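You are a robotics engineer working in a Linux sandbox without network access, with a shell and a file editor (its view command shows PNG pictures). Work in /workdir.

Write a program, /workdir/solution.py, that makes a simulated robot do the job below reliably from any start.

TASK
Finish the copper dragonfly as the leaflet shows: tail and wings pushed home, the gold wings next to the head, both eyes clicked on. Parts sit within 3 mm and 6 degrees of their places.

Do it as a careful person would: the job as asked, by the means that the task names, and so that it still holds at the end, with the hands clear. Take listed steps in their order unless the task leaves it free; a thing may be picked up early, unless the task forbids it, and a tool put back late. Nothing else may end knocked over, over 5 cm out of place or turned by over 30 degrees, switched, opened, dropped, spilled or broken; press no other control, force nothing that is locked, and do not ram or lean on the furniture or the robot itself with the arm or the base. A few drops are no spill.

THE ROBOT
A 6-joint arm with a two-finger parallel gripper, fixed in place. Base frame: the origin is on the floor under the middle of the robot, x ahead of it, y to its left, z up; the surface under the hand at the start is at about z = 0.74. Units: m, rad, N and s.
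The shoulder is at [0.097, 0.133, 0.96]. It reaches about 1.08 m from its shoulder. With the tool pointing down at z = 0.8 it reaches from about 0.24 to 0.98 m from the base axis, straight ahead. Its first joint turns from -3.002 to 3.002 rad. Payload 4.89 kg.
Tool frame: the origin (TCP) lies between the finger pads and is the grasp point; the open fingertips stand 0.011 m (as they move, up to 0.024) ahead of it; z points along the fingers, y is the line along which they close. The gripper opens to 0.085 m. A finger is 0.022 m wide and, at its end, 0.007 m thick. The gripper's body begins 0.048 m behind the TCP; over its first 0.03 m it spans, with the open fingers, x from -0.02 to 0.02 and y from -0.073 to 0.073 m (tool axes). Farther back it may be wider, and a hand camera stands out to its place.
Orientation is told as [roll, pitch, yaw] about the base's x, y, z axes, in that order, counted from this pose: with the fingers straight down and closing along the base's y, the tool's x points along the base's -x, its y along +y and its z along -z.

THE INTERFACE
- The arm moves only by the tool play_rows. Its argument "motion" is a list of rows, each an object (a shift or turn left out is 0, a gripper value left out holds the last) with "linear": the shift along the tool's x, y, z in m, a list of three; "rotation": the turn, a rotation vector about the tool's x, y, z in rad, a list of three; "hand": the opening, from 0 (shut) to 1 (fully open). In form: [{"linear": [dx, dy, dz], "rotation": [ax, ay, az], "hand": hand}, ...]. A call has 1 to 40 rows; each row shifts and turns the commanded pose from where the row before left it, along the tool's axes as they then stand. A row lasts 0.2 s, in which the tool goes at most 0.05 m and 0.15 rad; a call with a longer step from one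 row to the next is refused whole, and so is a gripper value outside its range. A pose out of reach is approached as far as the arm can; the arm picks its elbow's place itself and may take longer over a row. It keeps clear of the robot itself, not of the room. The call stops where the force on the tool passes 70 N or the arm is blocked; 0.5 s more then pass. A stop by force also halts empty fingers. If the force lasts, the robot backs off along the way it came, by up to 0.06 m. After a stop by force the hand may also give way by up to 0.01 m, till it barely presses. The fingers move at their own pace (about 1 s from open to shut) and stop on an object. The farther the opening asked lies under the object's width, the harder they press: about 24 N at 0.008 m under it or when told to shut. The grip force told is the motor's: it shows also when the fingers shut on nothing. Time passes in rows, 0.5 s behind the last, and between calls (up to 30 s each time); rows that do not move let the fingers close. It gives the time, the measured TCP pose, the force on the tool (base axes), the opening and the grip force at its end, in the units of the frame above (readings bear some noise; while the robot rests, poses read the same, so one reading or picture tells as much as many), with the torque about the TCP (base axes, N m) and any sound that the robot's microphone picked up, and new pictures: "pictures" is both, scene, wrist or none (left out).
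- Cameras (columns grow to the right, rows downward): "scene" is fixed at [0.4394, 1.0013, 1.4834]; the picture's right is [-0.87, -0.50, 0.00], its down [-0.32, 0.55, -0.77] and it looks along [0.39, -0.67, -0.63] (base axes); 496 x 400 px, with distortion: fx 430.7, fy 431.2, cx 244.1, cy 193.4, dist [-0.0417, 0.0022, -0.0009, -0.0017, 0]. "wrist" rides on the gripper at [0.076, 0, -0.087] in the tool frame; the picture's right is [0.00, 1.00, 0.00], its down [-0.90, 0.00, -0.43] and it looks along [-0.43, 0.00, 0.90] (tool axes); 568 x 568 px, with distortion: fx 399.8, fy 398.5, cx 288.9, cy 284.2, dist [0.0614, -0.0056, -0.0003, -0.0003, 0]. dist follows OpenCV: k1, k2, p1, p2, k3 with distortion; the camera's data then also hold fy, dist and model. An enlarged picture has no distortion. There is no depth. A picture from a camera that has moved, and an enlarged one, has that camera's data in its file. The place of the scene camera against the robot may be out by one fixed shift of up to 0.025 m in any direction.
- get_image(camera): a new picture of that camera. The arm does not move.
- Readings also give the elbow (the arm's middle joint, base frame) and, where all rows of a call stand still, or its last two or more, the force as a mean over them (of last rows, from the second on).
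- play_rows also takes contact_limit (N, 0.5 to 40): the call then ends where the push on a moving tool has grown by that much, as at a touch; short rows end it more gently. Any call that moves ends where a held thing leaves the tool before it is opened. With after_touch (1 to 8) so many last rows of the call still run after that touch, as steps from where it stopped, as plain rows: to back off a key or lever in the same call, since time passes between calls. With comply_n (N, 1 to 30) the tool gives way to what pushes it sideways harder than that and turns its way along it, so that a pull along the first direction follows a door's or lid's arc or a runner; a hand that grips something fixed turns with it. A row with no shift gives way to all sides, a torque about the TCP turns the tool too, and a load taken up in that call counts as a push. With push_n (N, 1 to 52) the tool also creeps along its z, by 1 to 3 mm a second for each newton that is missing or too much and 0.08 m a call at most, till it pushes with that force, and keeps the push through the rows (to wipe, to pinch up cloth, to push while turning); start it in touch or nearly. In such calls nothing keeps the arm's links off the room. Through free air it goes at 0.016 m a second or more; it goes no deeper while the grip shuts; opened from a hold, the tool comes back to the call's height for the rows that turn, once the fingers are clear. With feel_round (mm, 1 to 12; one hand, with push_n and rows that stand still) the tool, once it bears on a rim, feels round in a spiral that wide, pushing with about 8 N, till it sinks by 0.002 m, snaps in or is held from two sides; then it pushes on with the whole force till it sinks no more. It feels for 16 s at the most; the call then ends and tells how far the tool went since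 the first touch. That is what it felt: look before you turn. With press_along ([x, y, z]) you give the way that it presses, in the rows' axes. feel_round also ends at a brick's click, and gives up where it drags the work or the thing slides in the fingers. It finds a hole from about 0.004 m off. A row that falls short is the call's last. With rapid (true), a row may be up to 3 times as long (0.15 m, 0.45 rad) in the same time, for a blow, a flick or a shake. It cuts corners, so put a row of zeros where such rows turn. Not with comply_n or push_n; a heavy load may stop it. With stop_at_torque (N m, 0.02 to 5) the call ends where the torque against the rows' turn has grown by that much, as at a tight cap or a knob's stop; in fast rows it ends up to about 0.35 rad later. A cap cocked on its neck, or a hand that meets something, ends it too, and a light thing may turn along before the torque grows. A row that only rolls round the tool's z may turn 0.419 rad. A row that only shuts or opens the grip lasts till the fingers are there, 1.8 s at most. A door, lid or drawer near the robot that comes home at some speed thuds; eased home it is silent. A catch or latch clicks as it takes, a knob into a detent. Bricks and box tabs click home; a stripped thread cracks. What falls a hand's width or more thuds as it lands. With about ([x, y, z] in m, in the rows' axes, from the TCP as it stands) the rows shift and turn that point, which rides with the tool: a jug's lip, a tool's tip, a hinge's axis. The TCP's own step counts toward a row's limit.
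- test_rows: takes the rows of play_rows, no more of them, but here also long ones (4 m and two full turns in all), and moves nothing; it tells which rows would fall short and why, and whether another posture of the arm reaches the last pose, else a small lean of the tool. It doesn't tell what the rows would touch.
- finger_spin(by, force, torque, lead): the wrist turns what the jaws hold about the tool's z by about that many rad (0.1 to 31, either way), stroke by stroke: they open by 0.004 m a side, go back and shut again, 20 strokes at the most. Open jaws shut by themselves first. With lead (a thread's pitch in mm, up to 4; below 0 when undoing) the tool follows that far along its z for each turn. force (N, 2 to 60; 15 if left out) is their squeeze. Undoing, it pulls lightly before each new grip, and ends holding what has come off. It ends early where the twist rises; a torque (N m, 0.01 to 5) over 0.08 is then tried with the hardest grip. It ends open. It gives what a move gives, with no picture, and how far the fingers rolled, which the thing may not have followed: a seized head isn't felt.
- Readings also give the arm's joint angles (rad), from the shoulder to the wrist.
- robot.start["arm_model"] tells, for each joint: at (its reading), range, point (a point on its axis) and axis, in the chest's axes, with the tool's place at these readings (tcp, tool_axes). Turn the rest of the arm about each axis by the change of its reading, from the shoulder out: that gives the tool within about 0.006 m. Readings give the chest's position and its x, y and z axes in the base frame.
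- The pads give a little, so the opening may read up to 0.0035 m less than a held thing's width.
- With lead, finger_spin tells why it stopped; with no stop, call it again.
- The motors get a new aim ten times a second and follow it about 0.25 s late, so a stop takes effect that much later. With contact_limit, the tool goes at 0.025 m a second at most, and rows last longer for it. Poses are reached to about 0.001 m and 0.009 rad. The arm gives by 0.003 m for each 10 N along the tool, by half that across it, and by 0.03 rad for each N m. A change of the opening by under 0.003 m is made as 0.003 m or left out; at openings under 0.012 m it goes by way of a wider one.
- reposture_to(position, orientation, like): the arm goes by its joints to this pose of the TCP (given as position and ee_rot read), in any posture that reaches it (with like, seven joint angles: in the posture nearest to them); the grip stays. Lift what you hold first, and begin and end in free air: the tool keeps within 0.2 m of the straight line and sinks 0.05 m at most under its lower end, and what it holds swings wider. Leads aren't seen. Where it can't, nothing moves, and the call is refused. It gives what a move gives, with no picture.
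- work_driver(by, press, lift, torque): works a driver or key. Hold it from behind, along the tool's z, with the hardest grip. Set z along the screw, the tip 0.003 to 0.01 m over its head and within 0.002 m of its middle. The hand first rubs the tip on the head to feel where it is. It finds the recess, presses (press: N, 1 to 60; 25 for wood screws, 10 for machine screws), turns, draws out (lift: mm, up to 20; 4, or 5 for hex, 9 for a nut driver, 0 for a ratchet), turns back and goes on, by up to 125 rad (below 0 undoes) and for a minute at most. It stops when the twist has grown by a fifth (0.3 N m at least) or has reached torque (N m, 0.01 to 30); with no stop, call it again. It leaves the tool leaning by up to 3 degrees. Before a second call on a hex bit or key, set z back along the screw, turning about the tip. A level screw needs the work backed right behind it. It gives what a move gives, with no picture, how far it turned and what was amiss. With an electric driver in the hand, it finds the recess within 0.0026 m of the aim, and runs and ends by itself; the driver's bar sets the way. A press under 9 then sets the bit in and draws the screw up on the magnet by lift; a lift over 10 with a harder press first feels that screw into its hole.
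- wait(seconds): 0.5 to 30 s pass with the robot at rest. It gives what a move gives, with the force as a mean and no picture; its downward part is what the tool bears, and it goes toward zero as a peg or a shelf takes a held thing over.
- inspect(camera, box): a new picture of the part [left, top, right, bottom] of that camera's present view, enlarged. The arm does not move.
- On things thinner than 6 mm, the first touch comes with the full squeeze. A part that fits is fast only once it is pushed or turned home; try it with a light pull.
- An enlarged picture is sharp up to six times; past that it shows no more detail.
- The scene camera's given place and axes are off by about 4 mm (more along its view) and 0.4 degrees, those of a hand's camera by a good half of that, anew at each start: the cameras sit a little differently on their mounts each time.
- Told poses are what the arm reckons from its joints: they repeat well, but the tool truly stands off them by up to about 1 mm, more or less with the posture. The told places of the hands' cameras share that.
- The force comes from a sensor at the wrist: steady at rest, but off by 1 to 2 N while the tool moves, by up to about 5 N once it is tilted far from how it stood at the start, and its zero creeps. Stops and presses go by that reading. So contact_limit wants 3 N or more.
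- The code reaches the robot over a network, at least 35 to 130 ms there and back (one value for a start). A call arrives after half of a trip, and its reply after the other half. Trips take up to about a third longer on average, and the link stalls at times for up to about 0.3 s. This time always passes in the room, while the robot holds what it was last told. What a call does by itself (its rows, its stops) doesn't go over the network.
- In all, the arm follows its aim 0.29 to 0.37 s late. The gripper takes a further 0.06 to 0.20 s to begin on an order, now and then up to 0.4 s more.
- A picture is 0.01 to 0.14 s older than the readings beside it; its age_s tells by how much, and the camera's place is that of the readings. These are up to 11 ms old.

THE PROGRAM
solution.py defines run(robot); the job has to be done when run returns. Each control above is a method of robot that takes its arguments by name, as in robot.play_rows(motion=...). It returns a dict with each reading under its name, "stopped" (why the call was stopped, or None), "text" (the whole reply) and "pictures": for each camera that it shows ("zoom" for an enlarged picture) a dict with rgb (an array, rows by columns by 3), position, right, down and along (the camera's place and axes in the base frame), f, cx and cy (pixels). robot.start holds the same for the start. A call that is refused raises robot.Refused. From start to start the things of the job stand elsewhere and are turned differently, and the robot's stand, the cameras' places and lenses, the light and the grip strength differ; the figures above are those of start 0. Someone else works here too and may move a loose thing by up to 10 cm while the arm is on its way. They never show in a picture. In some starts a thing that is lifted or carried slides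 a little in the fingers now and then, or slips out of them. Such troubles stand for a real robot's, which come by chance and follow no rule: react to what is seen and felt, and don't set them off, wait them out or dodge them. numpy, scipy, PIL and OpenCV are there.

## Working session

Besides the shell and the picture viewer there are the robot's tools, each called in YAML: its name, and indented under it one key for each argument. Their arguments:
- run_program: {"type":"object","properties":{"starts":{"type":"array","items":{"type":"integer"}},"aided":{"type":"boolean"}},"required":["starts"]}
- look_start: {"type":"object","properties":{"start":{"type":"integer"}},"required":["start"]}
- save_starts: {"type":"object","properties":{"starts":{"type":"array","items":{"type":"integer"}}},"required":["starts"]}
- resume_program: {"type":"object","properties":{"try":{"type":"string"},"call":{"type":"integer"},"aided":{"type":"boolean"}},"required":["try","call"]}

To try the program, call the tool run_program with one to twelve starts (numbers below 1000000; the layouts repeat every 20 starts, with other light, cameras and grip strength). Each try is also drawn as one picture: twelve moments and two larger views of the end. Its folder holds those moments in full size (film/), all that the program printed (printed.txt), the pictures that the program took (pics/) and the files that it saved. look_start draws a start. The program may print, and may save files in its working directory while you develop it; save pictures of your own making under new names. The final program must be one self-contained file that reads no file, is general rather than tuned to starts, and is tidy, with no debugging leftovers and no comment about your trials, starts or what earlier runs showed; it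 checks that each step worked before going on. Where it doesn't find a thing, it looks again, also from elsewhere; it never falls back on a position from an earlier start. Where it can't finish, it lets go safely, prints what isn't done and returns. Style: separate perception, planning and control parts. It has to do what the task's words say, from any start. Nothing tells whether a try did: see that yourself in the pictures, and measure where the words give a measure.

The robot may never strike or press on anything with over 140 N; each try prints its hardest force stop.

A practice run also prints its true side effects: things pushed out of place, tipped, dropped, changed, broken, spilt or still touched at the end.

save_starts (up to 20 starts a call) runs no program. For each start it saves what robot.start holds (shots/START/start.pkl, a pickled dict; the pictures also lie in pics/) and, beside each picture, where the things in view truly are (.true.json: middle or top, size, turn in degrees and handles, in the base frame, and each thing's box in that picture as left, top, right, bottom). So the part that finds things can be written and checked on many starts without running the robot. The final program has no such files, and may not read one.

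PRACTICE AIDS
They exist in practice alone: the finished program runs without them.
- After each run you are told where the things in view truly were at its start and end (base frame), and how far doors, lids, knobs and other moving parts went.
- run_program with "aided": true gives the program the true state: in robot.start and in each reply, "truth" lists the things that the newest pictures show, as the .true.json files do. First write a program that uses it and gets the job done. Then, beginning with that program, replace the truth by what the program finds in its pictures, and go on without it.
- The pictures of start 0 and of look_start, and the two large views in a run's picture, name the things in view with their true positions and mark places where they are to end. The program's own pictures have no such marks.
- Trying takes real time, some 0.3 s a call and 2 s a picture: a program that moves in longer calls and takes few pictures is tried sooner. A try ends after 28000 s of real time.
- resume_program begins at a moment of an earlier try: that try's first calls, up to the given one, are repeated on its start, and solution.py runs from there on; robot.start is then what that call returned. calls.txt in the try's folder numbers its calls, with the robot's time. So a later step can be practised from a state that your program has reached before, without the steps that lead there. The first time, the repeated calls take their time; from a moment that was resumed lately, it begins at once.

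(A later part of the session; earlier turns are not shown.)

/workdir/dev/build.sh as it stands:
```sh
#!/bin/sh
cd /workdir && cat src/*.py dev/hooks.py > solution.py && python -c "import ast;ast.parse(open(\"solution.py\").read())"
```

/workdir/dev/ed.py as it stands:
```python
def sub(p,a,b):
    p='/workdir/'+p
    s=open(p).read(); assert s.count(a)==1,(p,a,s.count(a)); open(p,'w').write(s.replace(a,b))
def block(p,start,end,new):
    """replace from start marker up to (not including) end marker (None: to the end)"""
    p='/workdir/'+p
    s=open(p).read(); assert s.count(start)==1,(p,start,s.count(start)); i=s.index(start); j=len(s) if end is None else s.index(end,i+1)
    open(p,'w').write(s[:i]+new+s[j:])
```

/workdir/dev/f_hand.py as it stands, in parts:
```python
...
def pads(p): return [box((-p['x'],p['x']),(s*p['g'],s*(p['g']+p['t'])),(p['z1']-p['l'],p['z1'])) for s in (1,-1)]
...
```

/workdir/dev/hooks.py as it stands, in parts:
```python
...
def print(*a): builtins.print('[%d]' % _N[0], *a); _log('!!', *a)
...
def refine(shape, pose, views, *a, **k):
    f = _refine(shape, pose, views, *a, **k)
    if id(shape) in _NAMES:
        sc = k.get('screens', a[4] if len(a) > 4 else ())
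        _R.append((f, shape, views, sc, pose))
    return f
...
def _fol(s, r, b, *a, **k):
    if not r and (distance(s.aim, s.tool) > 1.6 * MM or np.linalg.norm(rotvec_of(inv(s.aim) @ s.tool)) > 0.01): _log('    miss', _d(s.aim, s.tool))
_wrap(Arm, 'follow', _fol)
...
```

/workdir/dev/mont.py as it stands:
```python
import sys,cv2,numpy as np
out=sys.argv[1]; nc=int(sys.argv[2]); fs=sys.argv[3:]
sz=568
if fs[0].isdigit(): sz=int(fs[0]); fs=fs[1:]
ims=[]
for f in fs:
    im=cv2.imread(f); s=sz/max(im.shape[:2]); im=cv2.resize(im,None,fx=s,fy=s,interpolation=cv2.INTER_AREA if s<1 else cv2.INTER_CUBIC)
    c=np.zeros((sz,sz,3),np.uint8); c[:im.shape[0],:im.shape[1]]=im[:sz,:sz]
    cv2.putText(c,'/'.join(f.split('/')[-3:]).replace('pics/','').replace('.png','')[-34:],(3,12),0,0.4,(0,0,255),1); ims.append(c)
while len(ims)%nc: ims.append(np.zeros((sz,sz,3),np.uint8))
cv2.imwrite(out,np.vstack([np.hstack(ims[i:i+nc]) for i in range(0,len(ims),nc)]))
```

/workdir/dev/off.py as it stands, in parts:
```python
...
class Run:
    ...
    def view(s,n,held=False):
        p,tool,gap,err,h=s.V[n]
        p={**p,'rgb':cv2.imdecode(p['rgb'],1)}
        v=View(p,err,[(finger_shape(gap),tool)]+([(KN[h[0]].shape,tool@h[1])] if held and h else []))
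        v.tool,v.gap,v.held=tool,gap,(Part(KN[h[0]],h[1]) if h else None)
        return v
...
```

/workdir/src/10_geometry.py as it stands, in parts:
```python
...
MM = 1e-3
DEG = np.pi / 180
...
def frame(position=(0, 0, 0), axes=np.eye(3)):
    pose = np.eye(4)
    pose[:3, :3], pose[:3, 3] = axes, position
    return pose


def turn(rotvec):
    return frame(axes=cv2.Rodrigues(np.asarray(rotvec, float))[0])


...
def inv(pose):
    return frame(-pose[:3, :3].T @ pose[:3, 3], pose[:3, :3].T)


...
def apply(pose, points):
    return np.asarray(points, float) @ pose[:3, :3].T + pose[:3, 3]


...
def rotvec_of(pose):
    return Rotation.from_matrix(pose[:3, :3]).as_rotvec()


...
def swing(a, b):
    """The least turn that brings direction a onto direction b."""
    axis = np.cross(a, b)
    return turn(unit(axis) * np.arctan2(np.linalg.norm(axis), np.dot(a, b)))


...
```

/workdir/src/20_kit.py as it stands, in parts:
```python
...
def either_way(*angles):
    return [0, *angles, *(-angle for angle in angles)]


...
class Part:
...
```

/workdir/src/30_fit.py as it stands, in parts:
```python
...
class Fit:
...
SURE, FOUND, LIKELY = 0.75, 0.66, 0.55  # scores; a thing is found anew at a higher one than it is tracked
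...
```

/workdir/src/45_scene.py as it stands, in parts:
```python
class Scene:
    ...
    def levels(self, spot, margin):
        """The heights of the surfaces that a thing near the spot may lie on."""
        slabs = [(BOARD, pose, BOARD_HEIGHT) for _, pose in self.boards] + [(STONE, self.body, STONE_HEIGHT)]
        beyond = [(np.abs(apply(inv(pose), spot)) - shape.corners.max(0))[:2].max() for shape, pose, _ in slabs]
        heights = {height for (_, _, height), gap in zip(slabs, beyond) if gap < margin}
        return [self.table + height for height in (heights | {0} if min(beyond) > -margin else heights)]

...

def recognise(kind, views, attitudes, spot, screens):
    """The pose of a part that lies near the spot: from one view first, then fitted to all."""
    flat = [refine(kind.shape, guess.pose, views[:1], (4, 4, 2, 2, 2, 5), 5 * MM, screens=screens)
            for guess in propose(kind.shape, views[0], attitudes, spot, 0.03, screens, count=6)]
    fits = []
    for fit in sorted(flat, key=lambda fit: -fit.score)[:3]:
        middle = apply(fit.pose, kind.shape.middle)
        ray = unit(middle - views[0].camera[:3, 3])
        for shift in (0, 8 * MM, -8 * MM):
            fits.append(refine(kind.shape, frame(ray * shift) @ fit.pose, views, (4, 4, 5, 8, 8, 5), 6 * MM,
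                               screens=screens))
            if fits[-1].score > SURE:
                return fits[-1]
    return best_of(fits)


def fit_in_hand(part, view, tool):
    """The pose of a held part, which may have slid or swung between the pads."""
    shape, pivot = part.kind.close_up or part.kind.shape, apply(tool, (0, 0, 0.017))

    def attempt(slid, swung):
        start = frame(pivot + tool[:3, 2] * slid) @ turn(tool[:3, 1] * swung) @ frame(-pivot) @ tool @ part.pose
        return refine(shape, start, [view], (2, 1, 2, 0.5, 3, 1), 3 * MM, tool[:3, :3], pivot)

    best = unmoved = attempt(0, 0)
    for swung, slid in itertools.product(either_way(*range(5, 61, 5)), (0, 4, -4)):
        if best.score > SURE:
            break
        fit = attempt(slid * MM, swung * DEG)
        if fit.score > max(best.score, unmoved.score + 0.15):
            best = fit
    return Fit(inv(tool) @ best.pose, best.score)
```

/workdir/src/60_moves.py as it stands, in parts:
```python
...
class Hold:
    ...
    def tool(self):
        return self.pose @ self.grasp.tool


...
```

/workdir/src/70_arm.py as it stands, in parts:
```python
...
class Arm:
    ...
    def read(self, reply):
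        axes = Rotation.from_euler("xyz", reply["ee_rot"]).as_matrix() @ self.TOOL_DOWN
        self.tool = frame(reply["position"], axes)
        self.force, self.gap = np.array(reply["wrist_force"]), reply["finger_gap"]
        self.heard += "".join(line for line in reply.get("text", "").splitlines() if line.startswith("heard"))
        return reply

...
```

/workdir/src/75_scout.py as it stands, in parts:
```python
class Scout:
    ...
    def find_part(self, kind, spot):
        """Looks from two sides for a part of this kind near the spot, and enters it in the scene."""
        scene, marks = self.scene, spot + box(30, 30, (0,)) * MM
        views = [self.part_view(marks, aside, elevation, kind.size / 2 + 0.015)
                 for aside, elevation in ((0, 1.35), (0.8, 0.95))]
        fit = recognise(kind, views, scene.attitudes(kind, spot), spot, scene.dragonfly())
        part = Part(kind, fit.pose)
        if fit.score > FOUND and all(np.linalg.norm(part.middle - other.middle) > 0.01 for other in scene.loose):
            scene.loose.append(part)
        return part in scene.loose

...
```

run_program:
  starts: [4,5,7,0]

```text
start 4: the program ran to its end; ended at 544 s after 282 calls; force stops 0; side effects: none; picture: runs/019_start4/film.png
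truly, at the start (base frame, m): dragonfly body middle [0.756, -0.017, 0.817], turned -107.0 degrees; narrow gold wing middle [0.522, 0.256, 0.774], turned 93.0 degrees; narrow gold wing middle [0.651, -0.217, 0.774], turned -96.0 degrees; broad green wing middle [0.607, 0.252, 0.774], turned 93.0 degrees; broad green wing middle [0.736, -0.219, 0.774], turned -96.0 degrees; jointed tail middle [0.821, -0.23, 0.774], turned -96.0 degrees; dragonfly head middle [0.701, 0.235, 0.772], turned -78.0 degrees; bead eye middle [0.624, -0.066, 0.748], turned 16.0 degrees; bead eye middle [0.569, -0.068, 0.748], turned 30.0 degrees; tail board middle [0.734, -0.221, 0.757], turned -96.0 degrees
truly, at the end (base frame, m): dragonfly body middle [0.756, -0.017, 0.817], turned -107.0 degrees; narrow gold wing middle [0.755, 0.071, 0.905], turned 84.0 degrees; narrow gold wing middle [0.706, -0.09, 0.905], turned -118.0 degrees; broad green wing middle [0.806, 0.047, 0.903], turned 58.0 degrees; broad green wing middle [0.762, -0.098, 0.903], turned -92.0 degrees; jointed tail middle [0.849, -0.045, 0.9], turned -17.0 degrees; dragonfly head middle [0.712, -0.004, 0.887], turned -107.0 degrees; bead eye middle [0.708, -0.016, 0.904], turned -22.0 degrees; bead eye middle [0.716, 0.009, 0.904], turned 119.0 degrees; tail board middle [0.734, -0.221, 0.757], turned -96.0 degrees; head board middle [0.605, 0.255, 0.756], turned -87.0 degrees; dragonfly leaflet middle [0.895, 0.345, 0.873], turned -88.0 degrees
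[282] The dragonfly is finished.
pictures 83 real 537 cpu 39

start 5: the program ran to its end; ended at 620 s after 316 calls; force stops 0; side effects: none; picture: runs/019_start5/film.png
truly, at the start (base frame, m): dragonfly body middle [0.823, 0.071, 0.817], turned -14.0 degrees; narrow gold wing middle [0.595, 0.397, 0.774], turned 112.0 degrees; narrow gold wing middle [0.763, -0.196, 0.774], turned -75.0 degrees; broad green wing middle [0.677, 0.421, 0.774], turned 112.0 degrees; broad green wing middle [0.843, -0.166, 0.774], turned -75.0 degrees; jointed tail middle [0.926, -0.147, 0.774], turned -75.0 degrees; dragonfly head middle [0.885, 0.306, 0.754], turned 94.0 degrees; bead eye middle [0.639, 0.122, 0.748], turned 62.0 degrees; bead eye middle [0.623, -0.024, 0.748], turned 63.0 degrees; tail board middle [0.842, -0.17, 0.757], turned -75.0 degrees
truly, at the end (base frame, m): dragonfly body middle [0.823, 0.071, 0.817], turned -14.0 degrees; narrow gold wing middle [0.735, 0.065, 0.905], turned 177.0 degrees; narrow gold wing middle [0.899, 0.025, 0.905], turned -25.0 degrees; broad green wing middle [0.904, 0.082, 0.903], turned 1.0 degrees; broad green wing middle [0.756, 0.118, 0.903], turned 151.0 degrees; jointed tail middle [0.846, 0.166, 0.9], turned 76.0 degrees; dragonfly head middle [0.812, 0.026, 0.887], turned -14.0 degrees; bead eye middle [0.826, 0.023, 0.904], turned -120.0 degrees; bead eye middle [0.799, 0.029, 0.904], turned 158.0 degrees; tail board middle [0.842, -0.17, 0.757], turned -75.0 degrees
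[211] Looking again, as the head is not to be made out in the fingers.
[316] The dragonfly is finished.
pictures 95 real 634 cpu 52

start 7: the program ran to its end; ended at 617 s after 314 calls; force stops 0; side effects: none; picture: runs/019_start7/film.png
truly, at the start (base frame, m): dragonfly body middle [0.878, 0.198, 0.817], turned -157.0 degrees; narrow gold wing middle [0.686, 0.455, 0.774], turned 95.0 degrees; narrow gold wing middle [0.729, -0.013, 0.774], turned -98.0 degrees; broad green wing middle [0.771, 0.456, 0.774], turned 95.0 degrees; broad green wing middle [0.814, -0.017, 0.774], turned -98.0 degrees; jointed tail middle [0.898, -0.032, 0.774], turned -98.0 degrees; dragonfly head middle [0.906, 0.366, 0.754], turned 81.0 degrees; bead eye middle [0.605, 0.209, 0.748], turned -135.0 degrees; bead eye middle [0.726, 0.141, 0.748], turned -99.0 degrees
truly, at the end (base frame, m): dragonfly body middle [0.878, 0.198, 0.817], turned -157.0 degrees; narrow gold wing middle [0.945, 0.256, 0.905], turned 34.0 degrees; narrow gold wing middle [0.79, 0.189, 0.905], turned -168.0 degrees; broad green wing middle [0.96, 0.201, 0.903], turned 8.0 degrees; broad green wing middle [0.82, 0.141, 0.903], turned -142.0 degrees; jointed tail middle [0.918, 0.108, 0.899], turned -66.0 degrees; dragonfly head middle [0.86, 0.24, 0.887], turned 23.0 degrees; bead eye middle [0.873, 0.246, 0.904], turned 0.0 degrees; bead eye middle [0.848, 0.235, 0.904], turned -83.0 degrees; head board middle [0.769, 0.458, 0.756], turned -84.0 degrees; tail board middle [0.811, -0.019, 0.757], turned -98.0 degrees; dragonfly leaflet middle [1.059, 0.589, 0.873], turned -93.0 degrees
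[122] Looking again, as the green wing slipped out of the fingers.
[314] The dragonfly is finished.
pictures 96 real 607 cpu 46

start 0: the program ran to its end; ended at 880 s after 407 calls; force stops 0; side effects: none; picture: runs/019_start0/film.png
truly, at the start (base frame, m): dragonfly body middle [0.787, 0.286, 0.817], turned -178.0 degrees; narrow gold wing middle [0.734, 0.567, 0.774], turned 71.0 degrees; narrow gold wing middle [0.74, -0.013, 0.774], turned -55.0 degrees; broad green wing middle [0.812, 0.532, 0.774], turned 71.0 degrees; broad green wing middle [0.806, 0.042, 0.774], turned -55.0 degrees; jointed tail middle [0.877, 0.088, 0.774], turned -55.0 degrees; dragonfly head middle [0.874, 0.38, 0.754], turned -180.0 degrees; bead eye middle [0.684, 0.275, 0.748], turned 151.0 degrees; bead eye middle [0.651, 0.22, 0.748], turned 22.0 degrees; tail board middle [0.805, 0.038, 0.757], turned -55.0 degrees
truly, at the end (base frame, m): dragonfly body middle [0.787, 0.286, 0.817], turned -178.0 degrees; narrow gold wing middle [0.871, 0.315, 0.905], turned 13.0 degrees; narrow gold wing middle [0.702, 0.31, 0.905], turned 171.0 degrees; broad green wing middle [0.712, 0.254, 0.903], turned -163.0 degrees; broad green wing middle [0.864, 0.258, 0.903], turned -13.0 degrees; jointed tail middle [0.79, 0.188, 0.9], turned -88.0 degrees; dragonfly head middle [0.786, 0.332, 0.887], turned -178.0 degrees; bead eye middle [0.799, 0.333, 0.904], turned 101.0 degrees; bead eye middle [0.772, 0.332, 0.904], turned -146.0 degrees; head board middle [0.81, 0.535, 0.756], turned -109.0 degrees; tail board middle [0.805, 0.038, 0.757], turned -55.0 degrees; dragonfly leaflet middle [1.082, 0.578, 0.873], turned -91.0 degrees
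[79] lay_down  
[105] lay_down  
[173] Looking again, as the green wing slipped out of the fingers.
[353] Looking again, as the eye slipped out of the fingers.
[407] The dragonfly is finished.
pictures 121 real 814 cpu 66
```

```bash
cd /workdir; cp -r src /workdir/dev/src_v1; grep -h PUSH runs/019_start*/log.txt | cut -c1-130; sed -n '/TAKE head/,$p' runs/019_start5/log.txt | cut -c1-120 | grep -v "body True"; cat > dev/end.py <<'EOF'
import sys,cv2,numpy as np
ims=[cv2.imread(f'/workdir/runs/{r}/film.png')[600:] for r in sys.argv[1:]]
cv2.imwrite('/workdir/pics/b.png',np.vstack(ims))
EOF
python dev/end.py 019_start5 019_start0
```

```text
[128] PUSH tail 0.3 [0.3 0.2 0.1] F [ 1.6  0.6 -0.3]  23.9 stopped in row 29
[156] PUSH left green wing 0.7 [ 0.7  0.  -0.3] F [ 1.4  1.3 -0.8]  24.0 stopped in row 28
[220] PUSH right green wing 0.4 [ 0.4 -0.4 -0.1] F [ 1.3 -0.1  1. ]  23.9 stopped in row 28
[248] PUSH left gold wing 0.1 [ 0.1 -0.2 -0.4] F [1.7 0.1 1. ]  23.1 stopped in row 29
[278] PUSH right gold wing 1.7 [ 1.7  0.1 -1.7] F [-0.7  0.2 -2.8]  23.8 stopped in row 26
[309] PUSH head 0.3 [-0.2 -0.   0.3] F [-0.2  0.   1.1]  23.7 stopped in row 22
[336] PUSH left eye 0.0 [ 0.3  0.9 -1. ] F [-1.   0.5  1.7] heard: snap 23.7 stopped in row 22
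[400] PUSH right eye 0.0 [-1.1 -0.4 -2.1] F [ 0.2 -0.5  1.4] heard: snap 24.1 stopped in row 23
[79] PUSH tail 0.2 [ 0.2 -0.   0.2] F [1.  0.  0.4]  36.0 stopped in row 28
[109] PUSH left green wing 0.3 [ 0.3 -0.  -0.7] F [ 1.3 -0.5 -0.2]  35.7 stopped in row 28
[137] PUSH right green wing 0.9 [ 0.9  0.4 -0.6] F [ 1.9 -0.2 -0.4]  35.5 stopped in row 28
[163] PUSH left gold wing 0.7 [ 0.7  0.3 -1.2] F [ 0.8 -0.4  0.2]  35.7 stopped in row 28
[193] PUSH right gold wing 0.4 [0.4 0.1 0.2] F [ 1.5 -1.1 -0.1]  36.0 stopped in row 29
[220] PUSH head 0.6 [-0.4  0.1  0.6] F [0.3 0.5 0.9]  35.2 stopped in row 21
[247] PUSH left eye 0.0 [ 1.4  0.1 -2.2] F [0.5 0.9 1.4] heard: snap 36.0 stopped in row 23
[275] PUSH right eye 0.0 [-0.8  0.4 -1.3] F [-1.2 -2.3  1.3] heard: snap 36.2 stopped in row 22
[77] PUSH tail 0.2 [0.2 0.3 0.1] F [ 1.3 -0.2  0.3]  32.6 stopped in row 30
[104] PUSH left green wing 0.6 [ 0.6  0.1 -0.9] F [ 0.8  0.5 -0.2]  32.8 stopped in row 29
[135] PUSH right green wing -0.1 [-0.1  0.2 -0.1] F [ 0.5 -0.6 -0.2]  32.6 stopped in row 29
[162] PUSH left gold wing -0.1 [-0.1  0.2 -0.3] F [0.8 0.8 0.5]  32.3 stopped in row 30
[190] PUSH right gold wing 0.7 [ 0.7  0.2 -0.3] F [ 1.9 -0.1  0.5]  32.9 stopped in row 27
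[240] PUSH head 7.9 [ 0.1 -0.9  7.9] F [ 0.  -1.   0.6]  31.2 stopped in row 14
[247] PUSH head 9.3 [ 0.3 -0.   9.3] F [-1.5  0.4  2. ]  31.0 stopped in row 10
[251] PUSH head 0.3 [-0.1  0.3  0.3] F [0.8 0.4 1.4]  30.5 stopped in row 21
[279] PUSH left eye 0.0 [-0.   0.3 -1.7] F [-1.  -0.1  1.6] heard: snap 32.9 stopped in row 23
[309] PUSH right eye 0.0 [ 0.5  0.2 -0.2] F [-0.3 -1.1  2.9] heard: snap 32.0 stopped in row 21
[76] PUSH tail -0.0 [-0.  -0.   0.3] F [1.7 0.8 0.1]  44.7 stopped in row 29
[104] PUSH left green wing -0.0 [-0.   0.1 -0.2] F [ 1.3 -0.4 -0.6]  45.0 stopped in row 28
[170] PUSH right green wing 0.1 [ 0.1 -0.2 -0.2] F [1.2 0.3 0. ]  44.5 stopped in row 29
[197] PUSH left gold wing 0.1 [ 0.1 -0.3  0. ] F [ 1.5 -0.3  0. ]  44.5 stopped in row 29
[224] PUSH right gold wing 0.9 [ 0.9 -0.2 -1. ] F [ 0.7 -0.  -0.1]  45.1 stopped in row 28
[254] PUSH head 0.2 [0.1 0.5 0.2] F [ 0.1 -0.2  1. ]  43.2 stopped in row 22
[280] PUSH left eye 0.0 [ 0.2 -0.3 -2.1] F [ 0.3 -2.3  2.2] heard: snap 44.3 stopped in row 22
[307] PUSH right eye 0.0 [-0.9 -0.3 -0.7] F [ 0.2 -0.1  1.8] heard: snap 44.9 stopped in row 23
[194] TAKE head 12 cost 0.2 
[196]   part head  s=0.93 n=[365] x1 [-0.1 -0.2  0.5] [-0.1  0.  -0. ]
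[200]   part head  s=0.96 n=[356] x1 [-0.1  0.2  0.1] [ 0. -0.  0.]
[208]   held True s=0.95 n=[293] x1 [ 0.8  0.1 -0.2] [-0.2  0.3 -0.3] gap 49.3
[211]   held False s=0.47 n=[261] x76 [0. 0. 0.] [0. 0. 0.] gap 48.8
[211] !! Looking again, as the head is not to be made out in the fingers.
[224] survey
[228]   fitted tail True s=0.91 n=[98] x1 [ 0.4 -0.  -0. ] [-0.   1.5 -0.1]
[228]   fitted left green wing True s=0.75 n=[28] x7 [-0. -0. -0.] [ 0.   0.3 -0.3]
[228]   fitted right green wing True s=0.97 n=[102] x1 [ 0.3  0.  -0. ] [-0.1  1.3 -0.3]
[228]   fitted left gold wing True s=0.95 n=[62] x1 [ 0.  0. -0.] [ 0.1  0.1 -0. ]
[228]   fitted right gold wing True s=0.89 n=[69] x1 [ 0.7 -0.1 -0. ] [ 0.1  0.5 -0.3]
[231]   held True s=0.49 n=[288] x76 [-1.6  1.5 -0.6] [ 2.9  0.8 -0.6] gap 48.8
[235]   held True s=0.67 n=[179] x76 [ 0.1  0.1 -0. ] [-0.1  0.4 -0.7] gap 48.8
[240] PUSH head 7.9 [ 0.1 -0.9  7.9] F [ 0.  -1.   0.6]  31.2 stopped in row 14
[242]   held True s=0.94 n=[176] x4 [-0.2 -1.1  1.9] [-2.4  0.3 -4.9] gap 48.8
[247] PUSH head 9.3 [ 0.3 -0.   9.3] F [-1.5  0.4  2. ]  31.0 stopped in row 10
[249]   held True s=0.94 n=[176] x1 [-0.2 -0.  -0.1] [-0.1 -0.4 -0.9] gap 48.8
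[251] PUSH head 0.3 [-0.1  0.3  0.3] F [0.8 0.4 1.4]  30.5 stopped in row 21
[255]   fitted head True s=0.92 n=[258] x1 [-0.   0.   0.2] [ 0.  -0.  -0.7]
[255] TAKE eye 3 cost 0.5 
[257]   part eye  s=0.89 n=[82] x1 [ 0.3 -0.2  0.1] [ 0.3  0.5 -0. ]
[261]   part eye  s=0.69 n=[131] x1 [-0.5  0.7 -0.4] [-0.1 -0.1  0.2]
[269]   held True s=0.92 n=[74] x1 [ 1.4  0.4 -1.3] [-0.4  0.1  0.1] gap 16.8
[271]   fitted head True s=0.91 n=[191] x1 [-0.   0.   0.3] [-0.2 -0.1 -0.6]
[272]   held True s=0.87 n=[90] x1 [-0.7  0.7 -0.1] [0.  0.4 0.2] gap 16.8
[276]   held True s=0.95 n=[64] x1 [-1.1 -1.2 -0.9] [-0.1 -0.4  0. ] gap 16.3
[279]     stop: stopped in row 23: the force on the tool changed b ['heard: snap']
[279] PUSH left eye 0.0 [-0.   0.3 -1.7] F [-1.  -0.1  1.6] heard: snap 32.9 stopped in row 23
[283]   fitted head True s=0.93 n=[207] x1 [0.  0.  0.3] [ 0.   0.1 -0.6]
[283]   fitted left eye True s=0.98 n=[44] x1 [-0.   0.  -0.1] [-0.  -0.1 -0. ]
[283] TAKE eye 0 cost 0.0 
[285]   part eye  s=0.93 n=[83] x1 [ 0.3 -0.2  0. ] [ 0.  -0.2 -0.1]
[289]   part eye  s=0.98 n=[130] x1 [ 0.4 -0.1 -0.4] [-0.3 -0.7  0.9]
[296]     miss [0.5 0.8 1.3] [ 0.1 -0.1  0.2]
[297]   held True s=0.93 n=[75] x1 [ 0.1  0.4 -0.3] [-0.1 -0.   0. ] gap 16.8
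[299]   fitted head True s=0.83 n=[159] x1 [-0.   0.  -0.4] [-0.2 -0.  -0.6]
[300]   held True s=0.99 n=[73] x1 [ 0.2 -0.8  0. ] [ 0.1  0.8 -0.1] gap 16.8
[304]   held True s=0.90 n=[49] x1 [-0.9 -0.5 -0. ] [ 0.  -0.1  0. ] gap 16.8
[309]     stop: stopped in row 21: the force on the tool changed b ['heard: snap']
[309] PUSH right eye 0.0 [ 0.5  0.2 -0.2] F [-0.3 -1.1  2.9] heard: snap 32.0 stopped in row 21
[311]     miss [-1.7 -0.3  0.3] [-0.1  0.1  0.4]
[312]     miss [-0.7 -0.3  1.4] [-0.1 -0.1  0. ]
[312]     miss [-0.7 -0.3  1.4] [-0.1 -0.1  0. ]
[313]   fitted tail True s=0.90 n=[88] x1 [ 0.4 -0.  -0. ] [-0.   1.2 -0.1]
[313]   fitted left green wing True s=0.81 n=[95] x1 [-0. -0. -0.] [ 0.1 -0.3 -0. ]
[313]   fitted right green wing True s=0.96 n=[96] x1 [ 0.3  0.  -0. ] [-0.   1.1 -0. ]
[313]   fitted left gold wing True s=0.97 n=[91] x1 [0. 0. 0.] [ 0.1 -0.1 -0. ]
[313]   fitted right gold wing True s=0.97 n=[68] x1 [-0.3 -0.1  0. ] [ 0.2  2.  -0.2]
[314]     miss [ 0.4 -1.7  0.6] [ 0.1 -0.2  0.1]
[314]     miss [ 0.4 -1.7  0.6] [ 0.1 -0.2  0.1]
[315]   fitted head True s=0.89 n=[148] x1 [ 0.2 -0.   0.3] [-0.   0.3  0.5]
[315]   fitted left eye True s=0.96 n=[45] x1 [-0.  0. -0.] [-0.  -0.1  0. ]
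[315]   fitted right eye True s=1.00 n=[44] x1 [0.  0.  0.1] [-0.  0. -0.]
[316]     miss [ 0.4 -1.5  0.6] [ 0.1 -0.2  0.1]
[316] !! The dragonfly is finished.
```

View /workdir/pics/b.png

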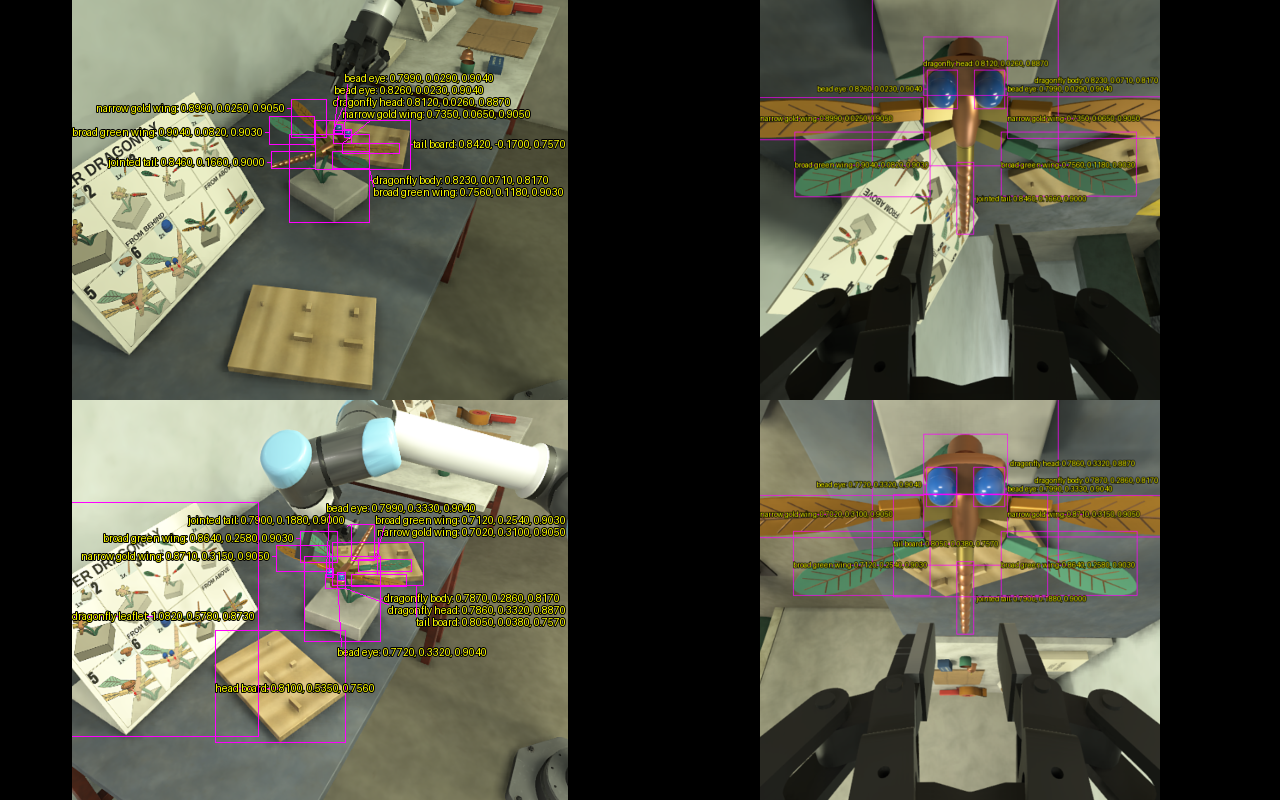

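```bash
cd /workdir && R=runs/019_start5; python dev/mont.py pics/a.png 4 420 $R/o208_th.jpg $R/o211_th.jpg $R/o231_th.jpg $R/o242_th.jpg $R/o261_tp.jpg $R/o269_th.jpg $R/o276_th.jpg $R/o315_tfhead.jpg; grep -A12 "slipped" runs/019_start0/log.txt | grep -v "miss\|fitted" | cut -c1-130; grep -A6 "slipped" runs/019_start7/log.txt | grep find_part | cut -c1-130; sed -n '/\[252\] TAKE/,/\[283\]/p' runs/019_start0/log.txt | grep "held\|right gold\|TAKE" | head -6 | cut -c1-130
```

```text
[173] !! Looking again, as the green wing slipped out of the fingers.
[187] survey
[189] find_body True s=0.93 n=[350] x4 [785.  295.  880.3] 0.7403288936476624
[193] find_part green wing True s=0.94 n=[241] x7 [814.8  31.9 770.3] [805.9  43.  774.7] z [0.0, -0.01, 1.0]
[195]   body True s=0.92 n=[334] x1 [ 0.4  0.2 -0. ] [-0.  0.  0.]
[195] TAKE green wing 1 cost 1.5 
[197]   part green wing  s=0.89 n=[316] x1 [ 0.  -0.5  0.1] [0.3 0.3 0. ]
[201]   part green wing  s=0.88 n=[203] x1 [-0.1 -0.3 -0.2] [0.2 0.1 0. ]
[208]   held True s=0.84 n=[244] x1 [0.1 0.4 0.2] [-0.1  0.  -0.2] gap 12.0
[210]   body True s=0.92 n=[420] x1 [-0.2  0.3 -0.2] [-0.  -0.  -0.1]
[211]   held True s=0.84 n=[258] x1 [0.5 0.5 0. ] [ 0.  3. -0.] gap 12.0
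--
[353] !! Looking again, as the eye slipped out of the fingers.
[367] survey
[369] find_body True s=0.98 n=[282] x4 [790.  295.  880.3] 0.7403288936476624
[373] find_part eye True s=1.00 n=[72] x7 [817.5  -4.2 755.3] [815.4  -1.1 767.4] z [-0.02, 0.0, 1.0]
[375]   body True s=0.99 n=[269] x1 [ 0.3 -0.  -0.1] [-0. -0.  0.]
[377]   body True s=0.93 n=[292] x1 [ 0.   0.2 -0.1] [-0. -0. -0.]
[142] find_part green wing True s=0.93 n=[219, 243] x7 [777.5 355.1 770.7] [781.7 345.  756.7] z [0.22, -0.03, 0.98]
[252] TAKE gold wing 0 cost 0.8 
[266]   held True s=0.81 n=[290] x1 [ 0.1  0.6 -1.3] [ 0.1 -0.  -0.4] gap 12.0
[269]   held True s=0.77 n=[319] x1 [ 0.2  0.6 -1.4] [ 0.1 -0.4 -0.1] gap 12.0
[273]   held True s=0.82 n=[209] x1 [ 0. -0. -0.] [0.  0.1 0.2] gap 12.0
[278] PUSH right gold wing 1.7 [ 1.7  0.1 -1.7] F [-0.7  0.2 -2.8]  23.8 stopped in row 26
[282]   fitted right gold wing True s=0.83 n=[88] x1 [-0. -0. -0.] [0.1 0.1 0. ]
```

View /workdir/pics/a.png

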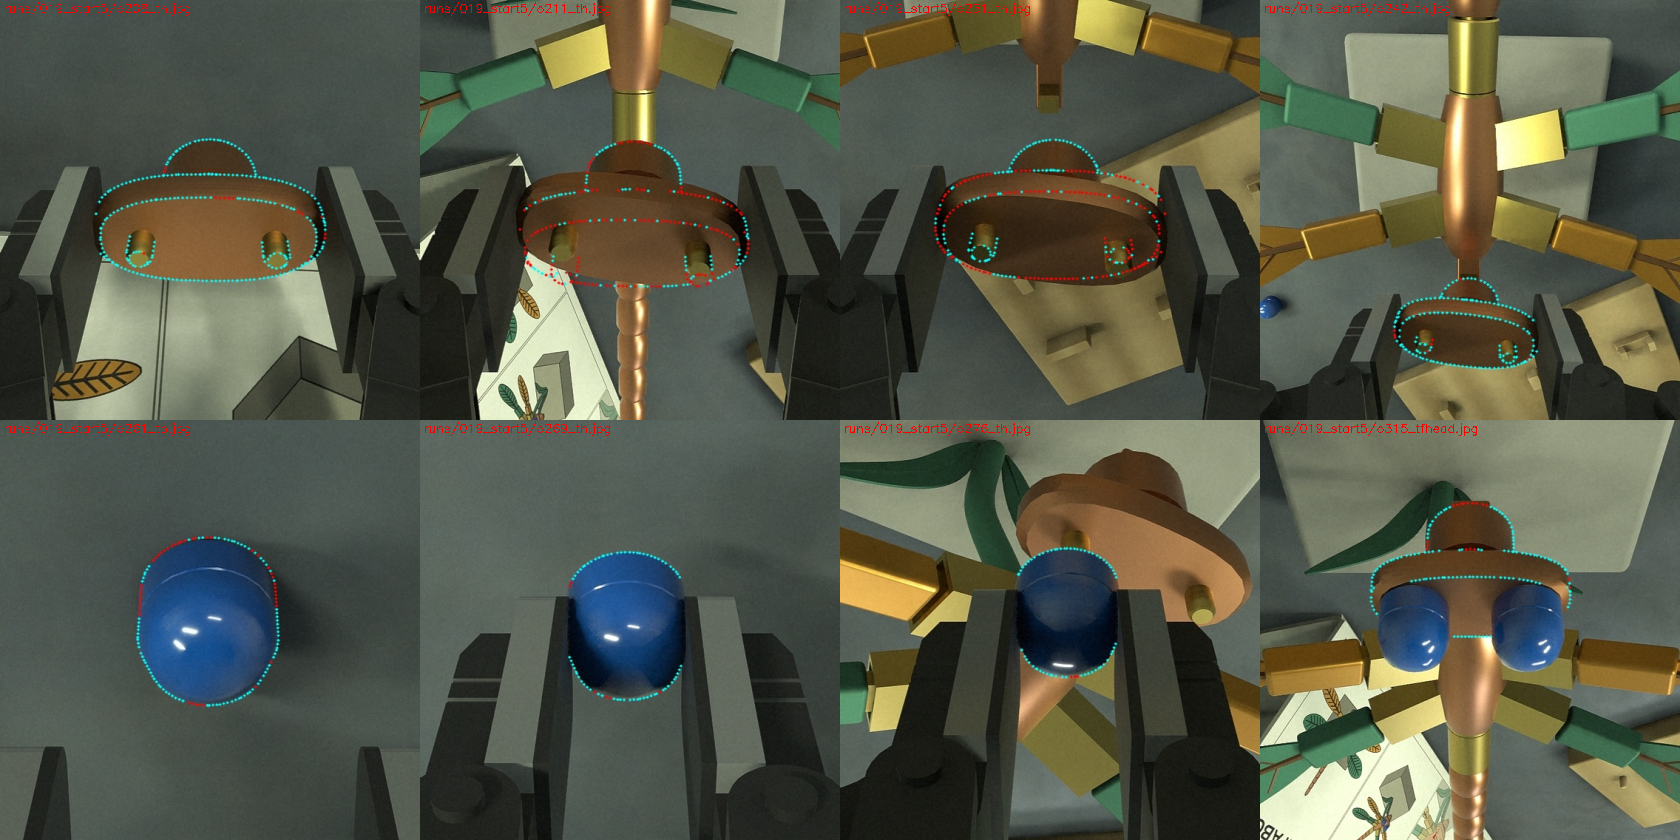

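```bash
cd /workdir && python - <<'EOF'
exec(open('dev/ed.py').read())
block('src/45_scene.py','def fit_in_hand',None,'''def fit_in_hand(part, view, tool):
    """The pose of a held part, which may have slid, swung or, if it is round, rolled between the pads."""
    shape, pivot, pose = part.kind.close_up or part.kind.shape, apply(tool, (0, 0, 0.017)), tool @ part.pose

    def attempt(start, spread):
        return refine(shape, start, [view], spread, 3 * MM, tool[:3, :3], pivot)

    best = unmoved = attempt(pose, (2, 1, 2, 0.5, 3, 1))
    rolls = [0] if part.kind.racked else either_way(8)
    changes = itertools.product(either_way(*range(5, 61, 5)), rolls, either_way(4))
    for swung, rolled, slid in sorted(changes, key=np.linalg.norm):
        if best.score > SURE:
            break
        rotvec = (tool[:3, 1] * swung + pose[:3, 2] * rolled) * DEG
        fit = attempt(frame(pivot + tool[:3, 2] * slid * MM) @ turn(rotvec) @ frame(-pivot) @ pose, (2, 1, 2, 2, 3, 2))
        if fit.score > max(best.score, unmoved.score + 0.12):
            best = fit
    if best is not unmoved:
        best = attempt(best.pose, (2, 1, 2, 2, 3, 2))
    return Fit(inv(tool) @ best.pose, best.score)
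''')
sub('src/45_scene.py','''

def recognise(''','''
    def settled(self, kind, pose):
        """A small part's pose, set right onto the surface if it all but rests there."""
        middle = apply(pose, kind.shape.middle)
        for level, rest, symmetry in itertools.product(self.levels(middle, 0.01), kind.rests, kind.symmetries):
            up, drop = (pose @ symmetry @ inv(rest))[:3, 2], middle[2] - level - apply(rest, kind.shape.middle)[2]
            if not kind.racked and abs(drop) < 2.5 * MM and np.linalg.norm(up - Z) * kind.size < 5 * MM:
                return frame(middle - Z * drop) @ swing(up, Z) @ frame(-middle) @ pose
        return pose


def recognise(''')
sub('src/75_scout.py','part = Part(kind, fit.pose)','part = Part(kind, scene.settled(kind, fit.pose))')
EOF
cat > dev/t8.py <<'EOF'
exec(open('/workdir/dev/off.py').read())
R=Run('019_start5'); ims=[]
def d(a,b):
    e=inv(a)@b; return '%s %s'%(e[:3,3]/MM,rotvec_of(e)/DEG)
p0=R.view(211).held
for n in (211,231,235,242):
    v=R.view(n); t=time.time()
    f=fit_in_hand(p0,v,v.tool)
    print(n,'%.2f'%f.score,d(p0.pose,f.pose),'%.2f'%(time.time()-t))
EOF
python dev/t8.py; sed -i 's/distance(s.aim, s.tool) > 1.6 \* MM/distance(s.aim, s.tool) > 2 * MM/' dev/hooks.py; dev/build.sh
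```

```text
211 0.95 [-0.22 -0.8   0.69] [ 0.09  0.86 -7.25] 0.14
231 0.95 [-1.7   0.33  1.26] [ 0.08  0.65 -7.54] 0.14
235 0.95 [-1.63  0.49  1.09] [-0.03  0.78 -7.46] 0.16
242 0.95 [-1.54  0.36  1.3 ] [ 0.18  0.71 -7.58] 0.17
```

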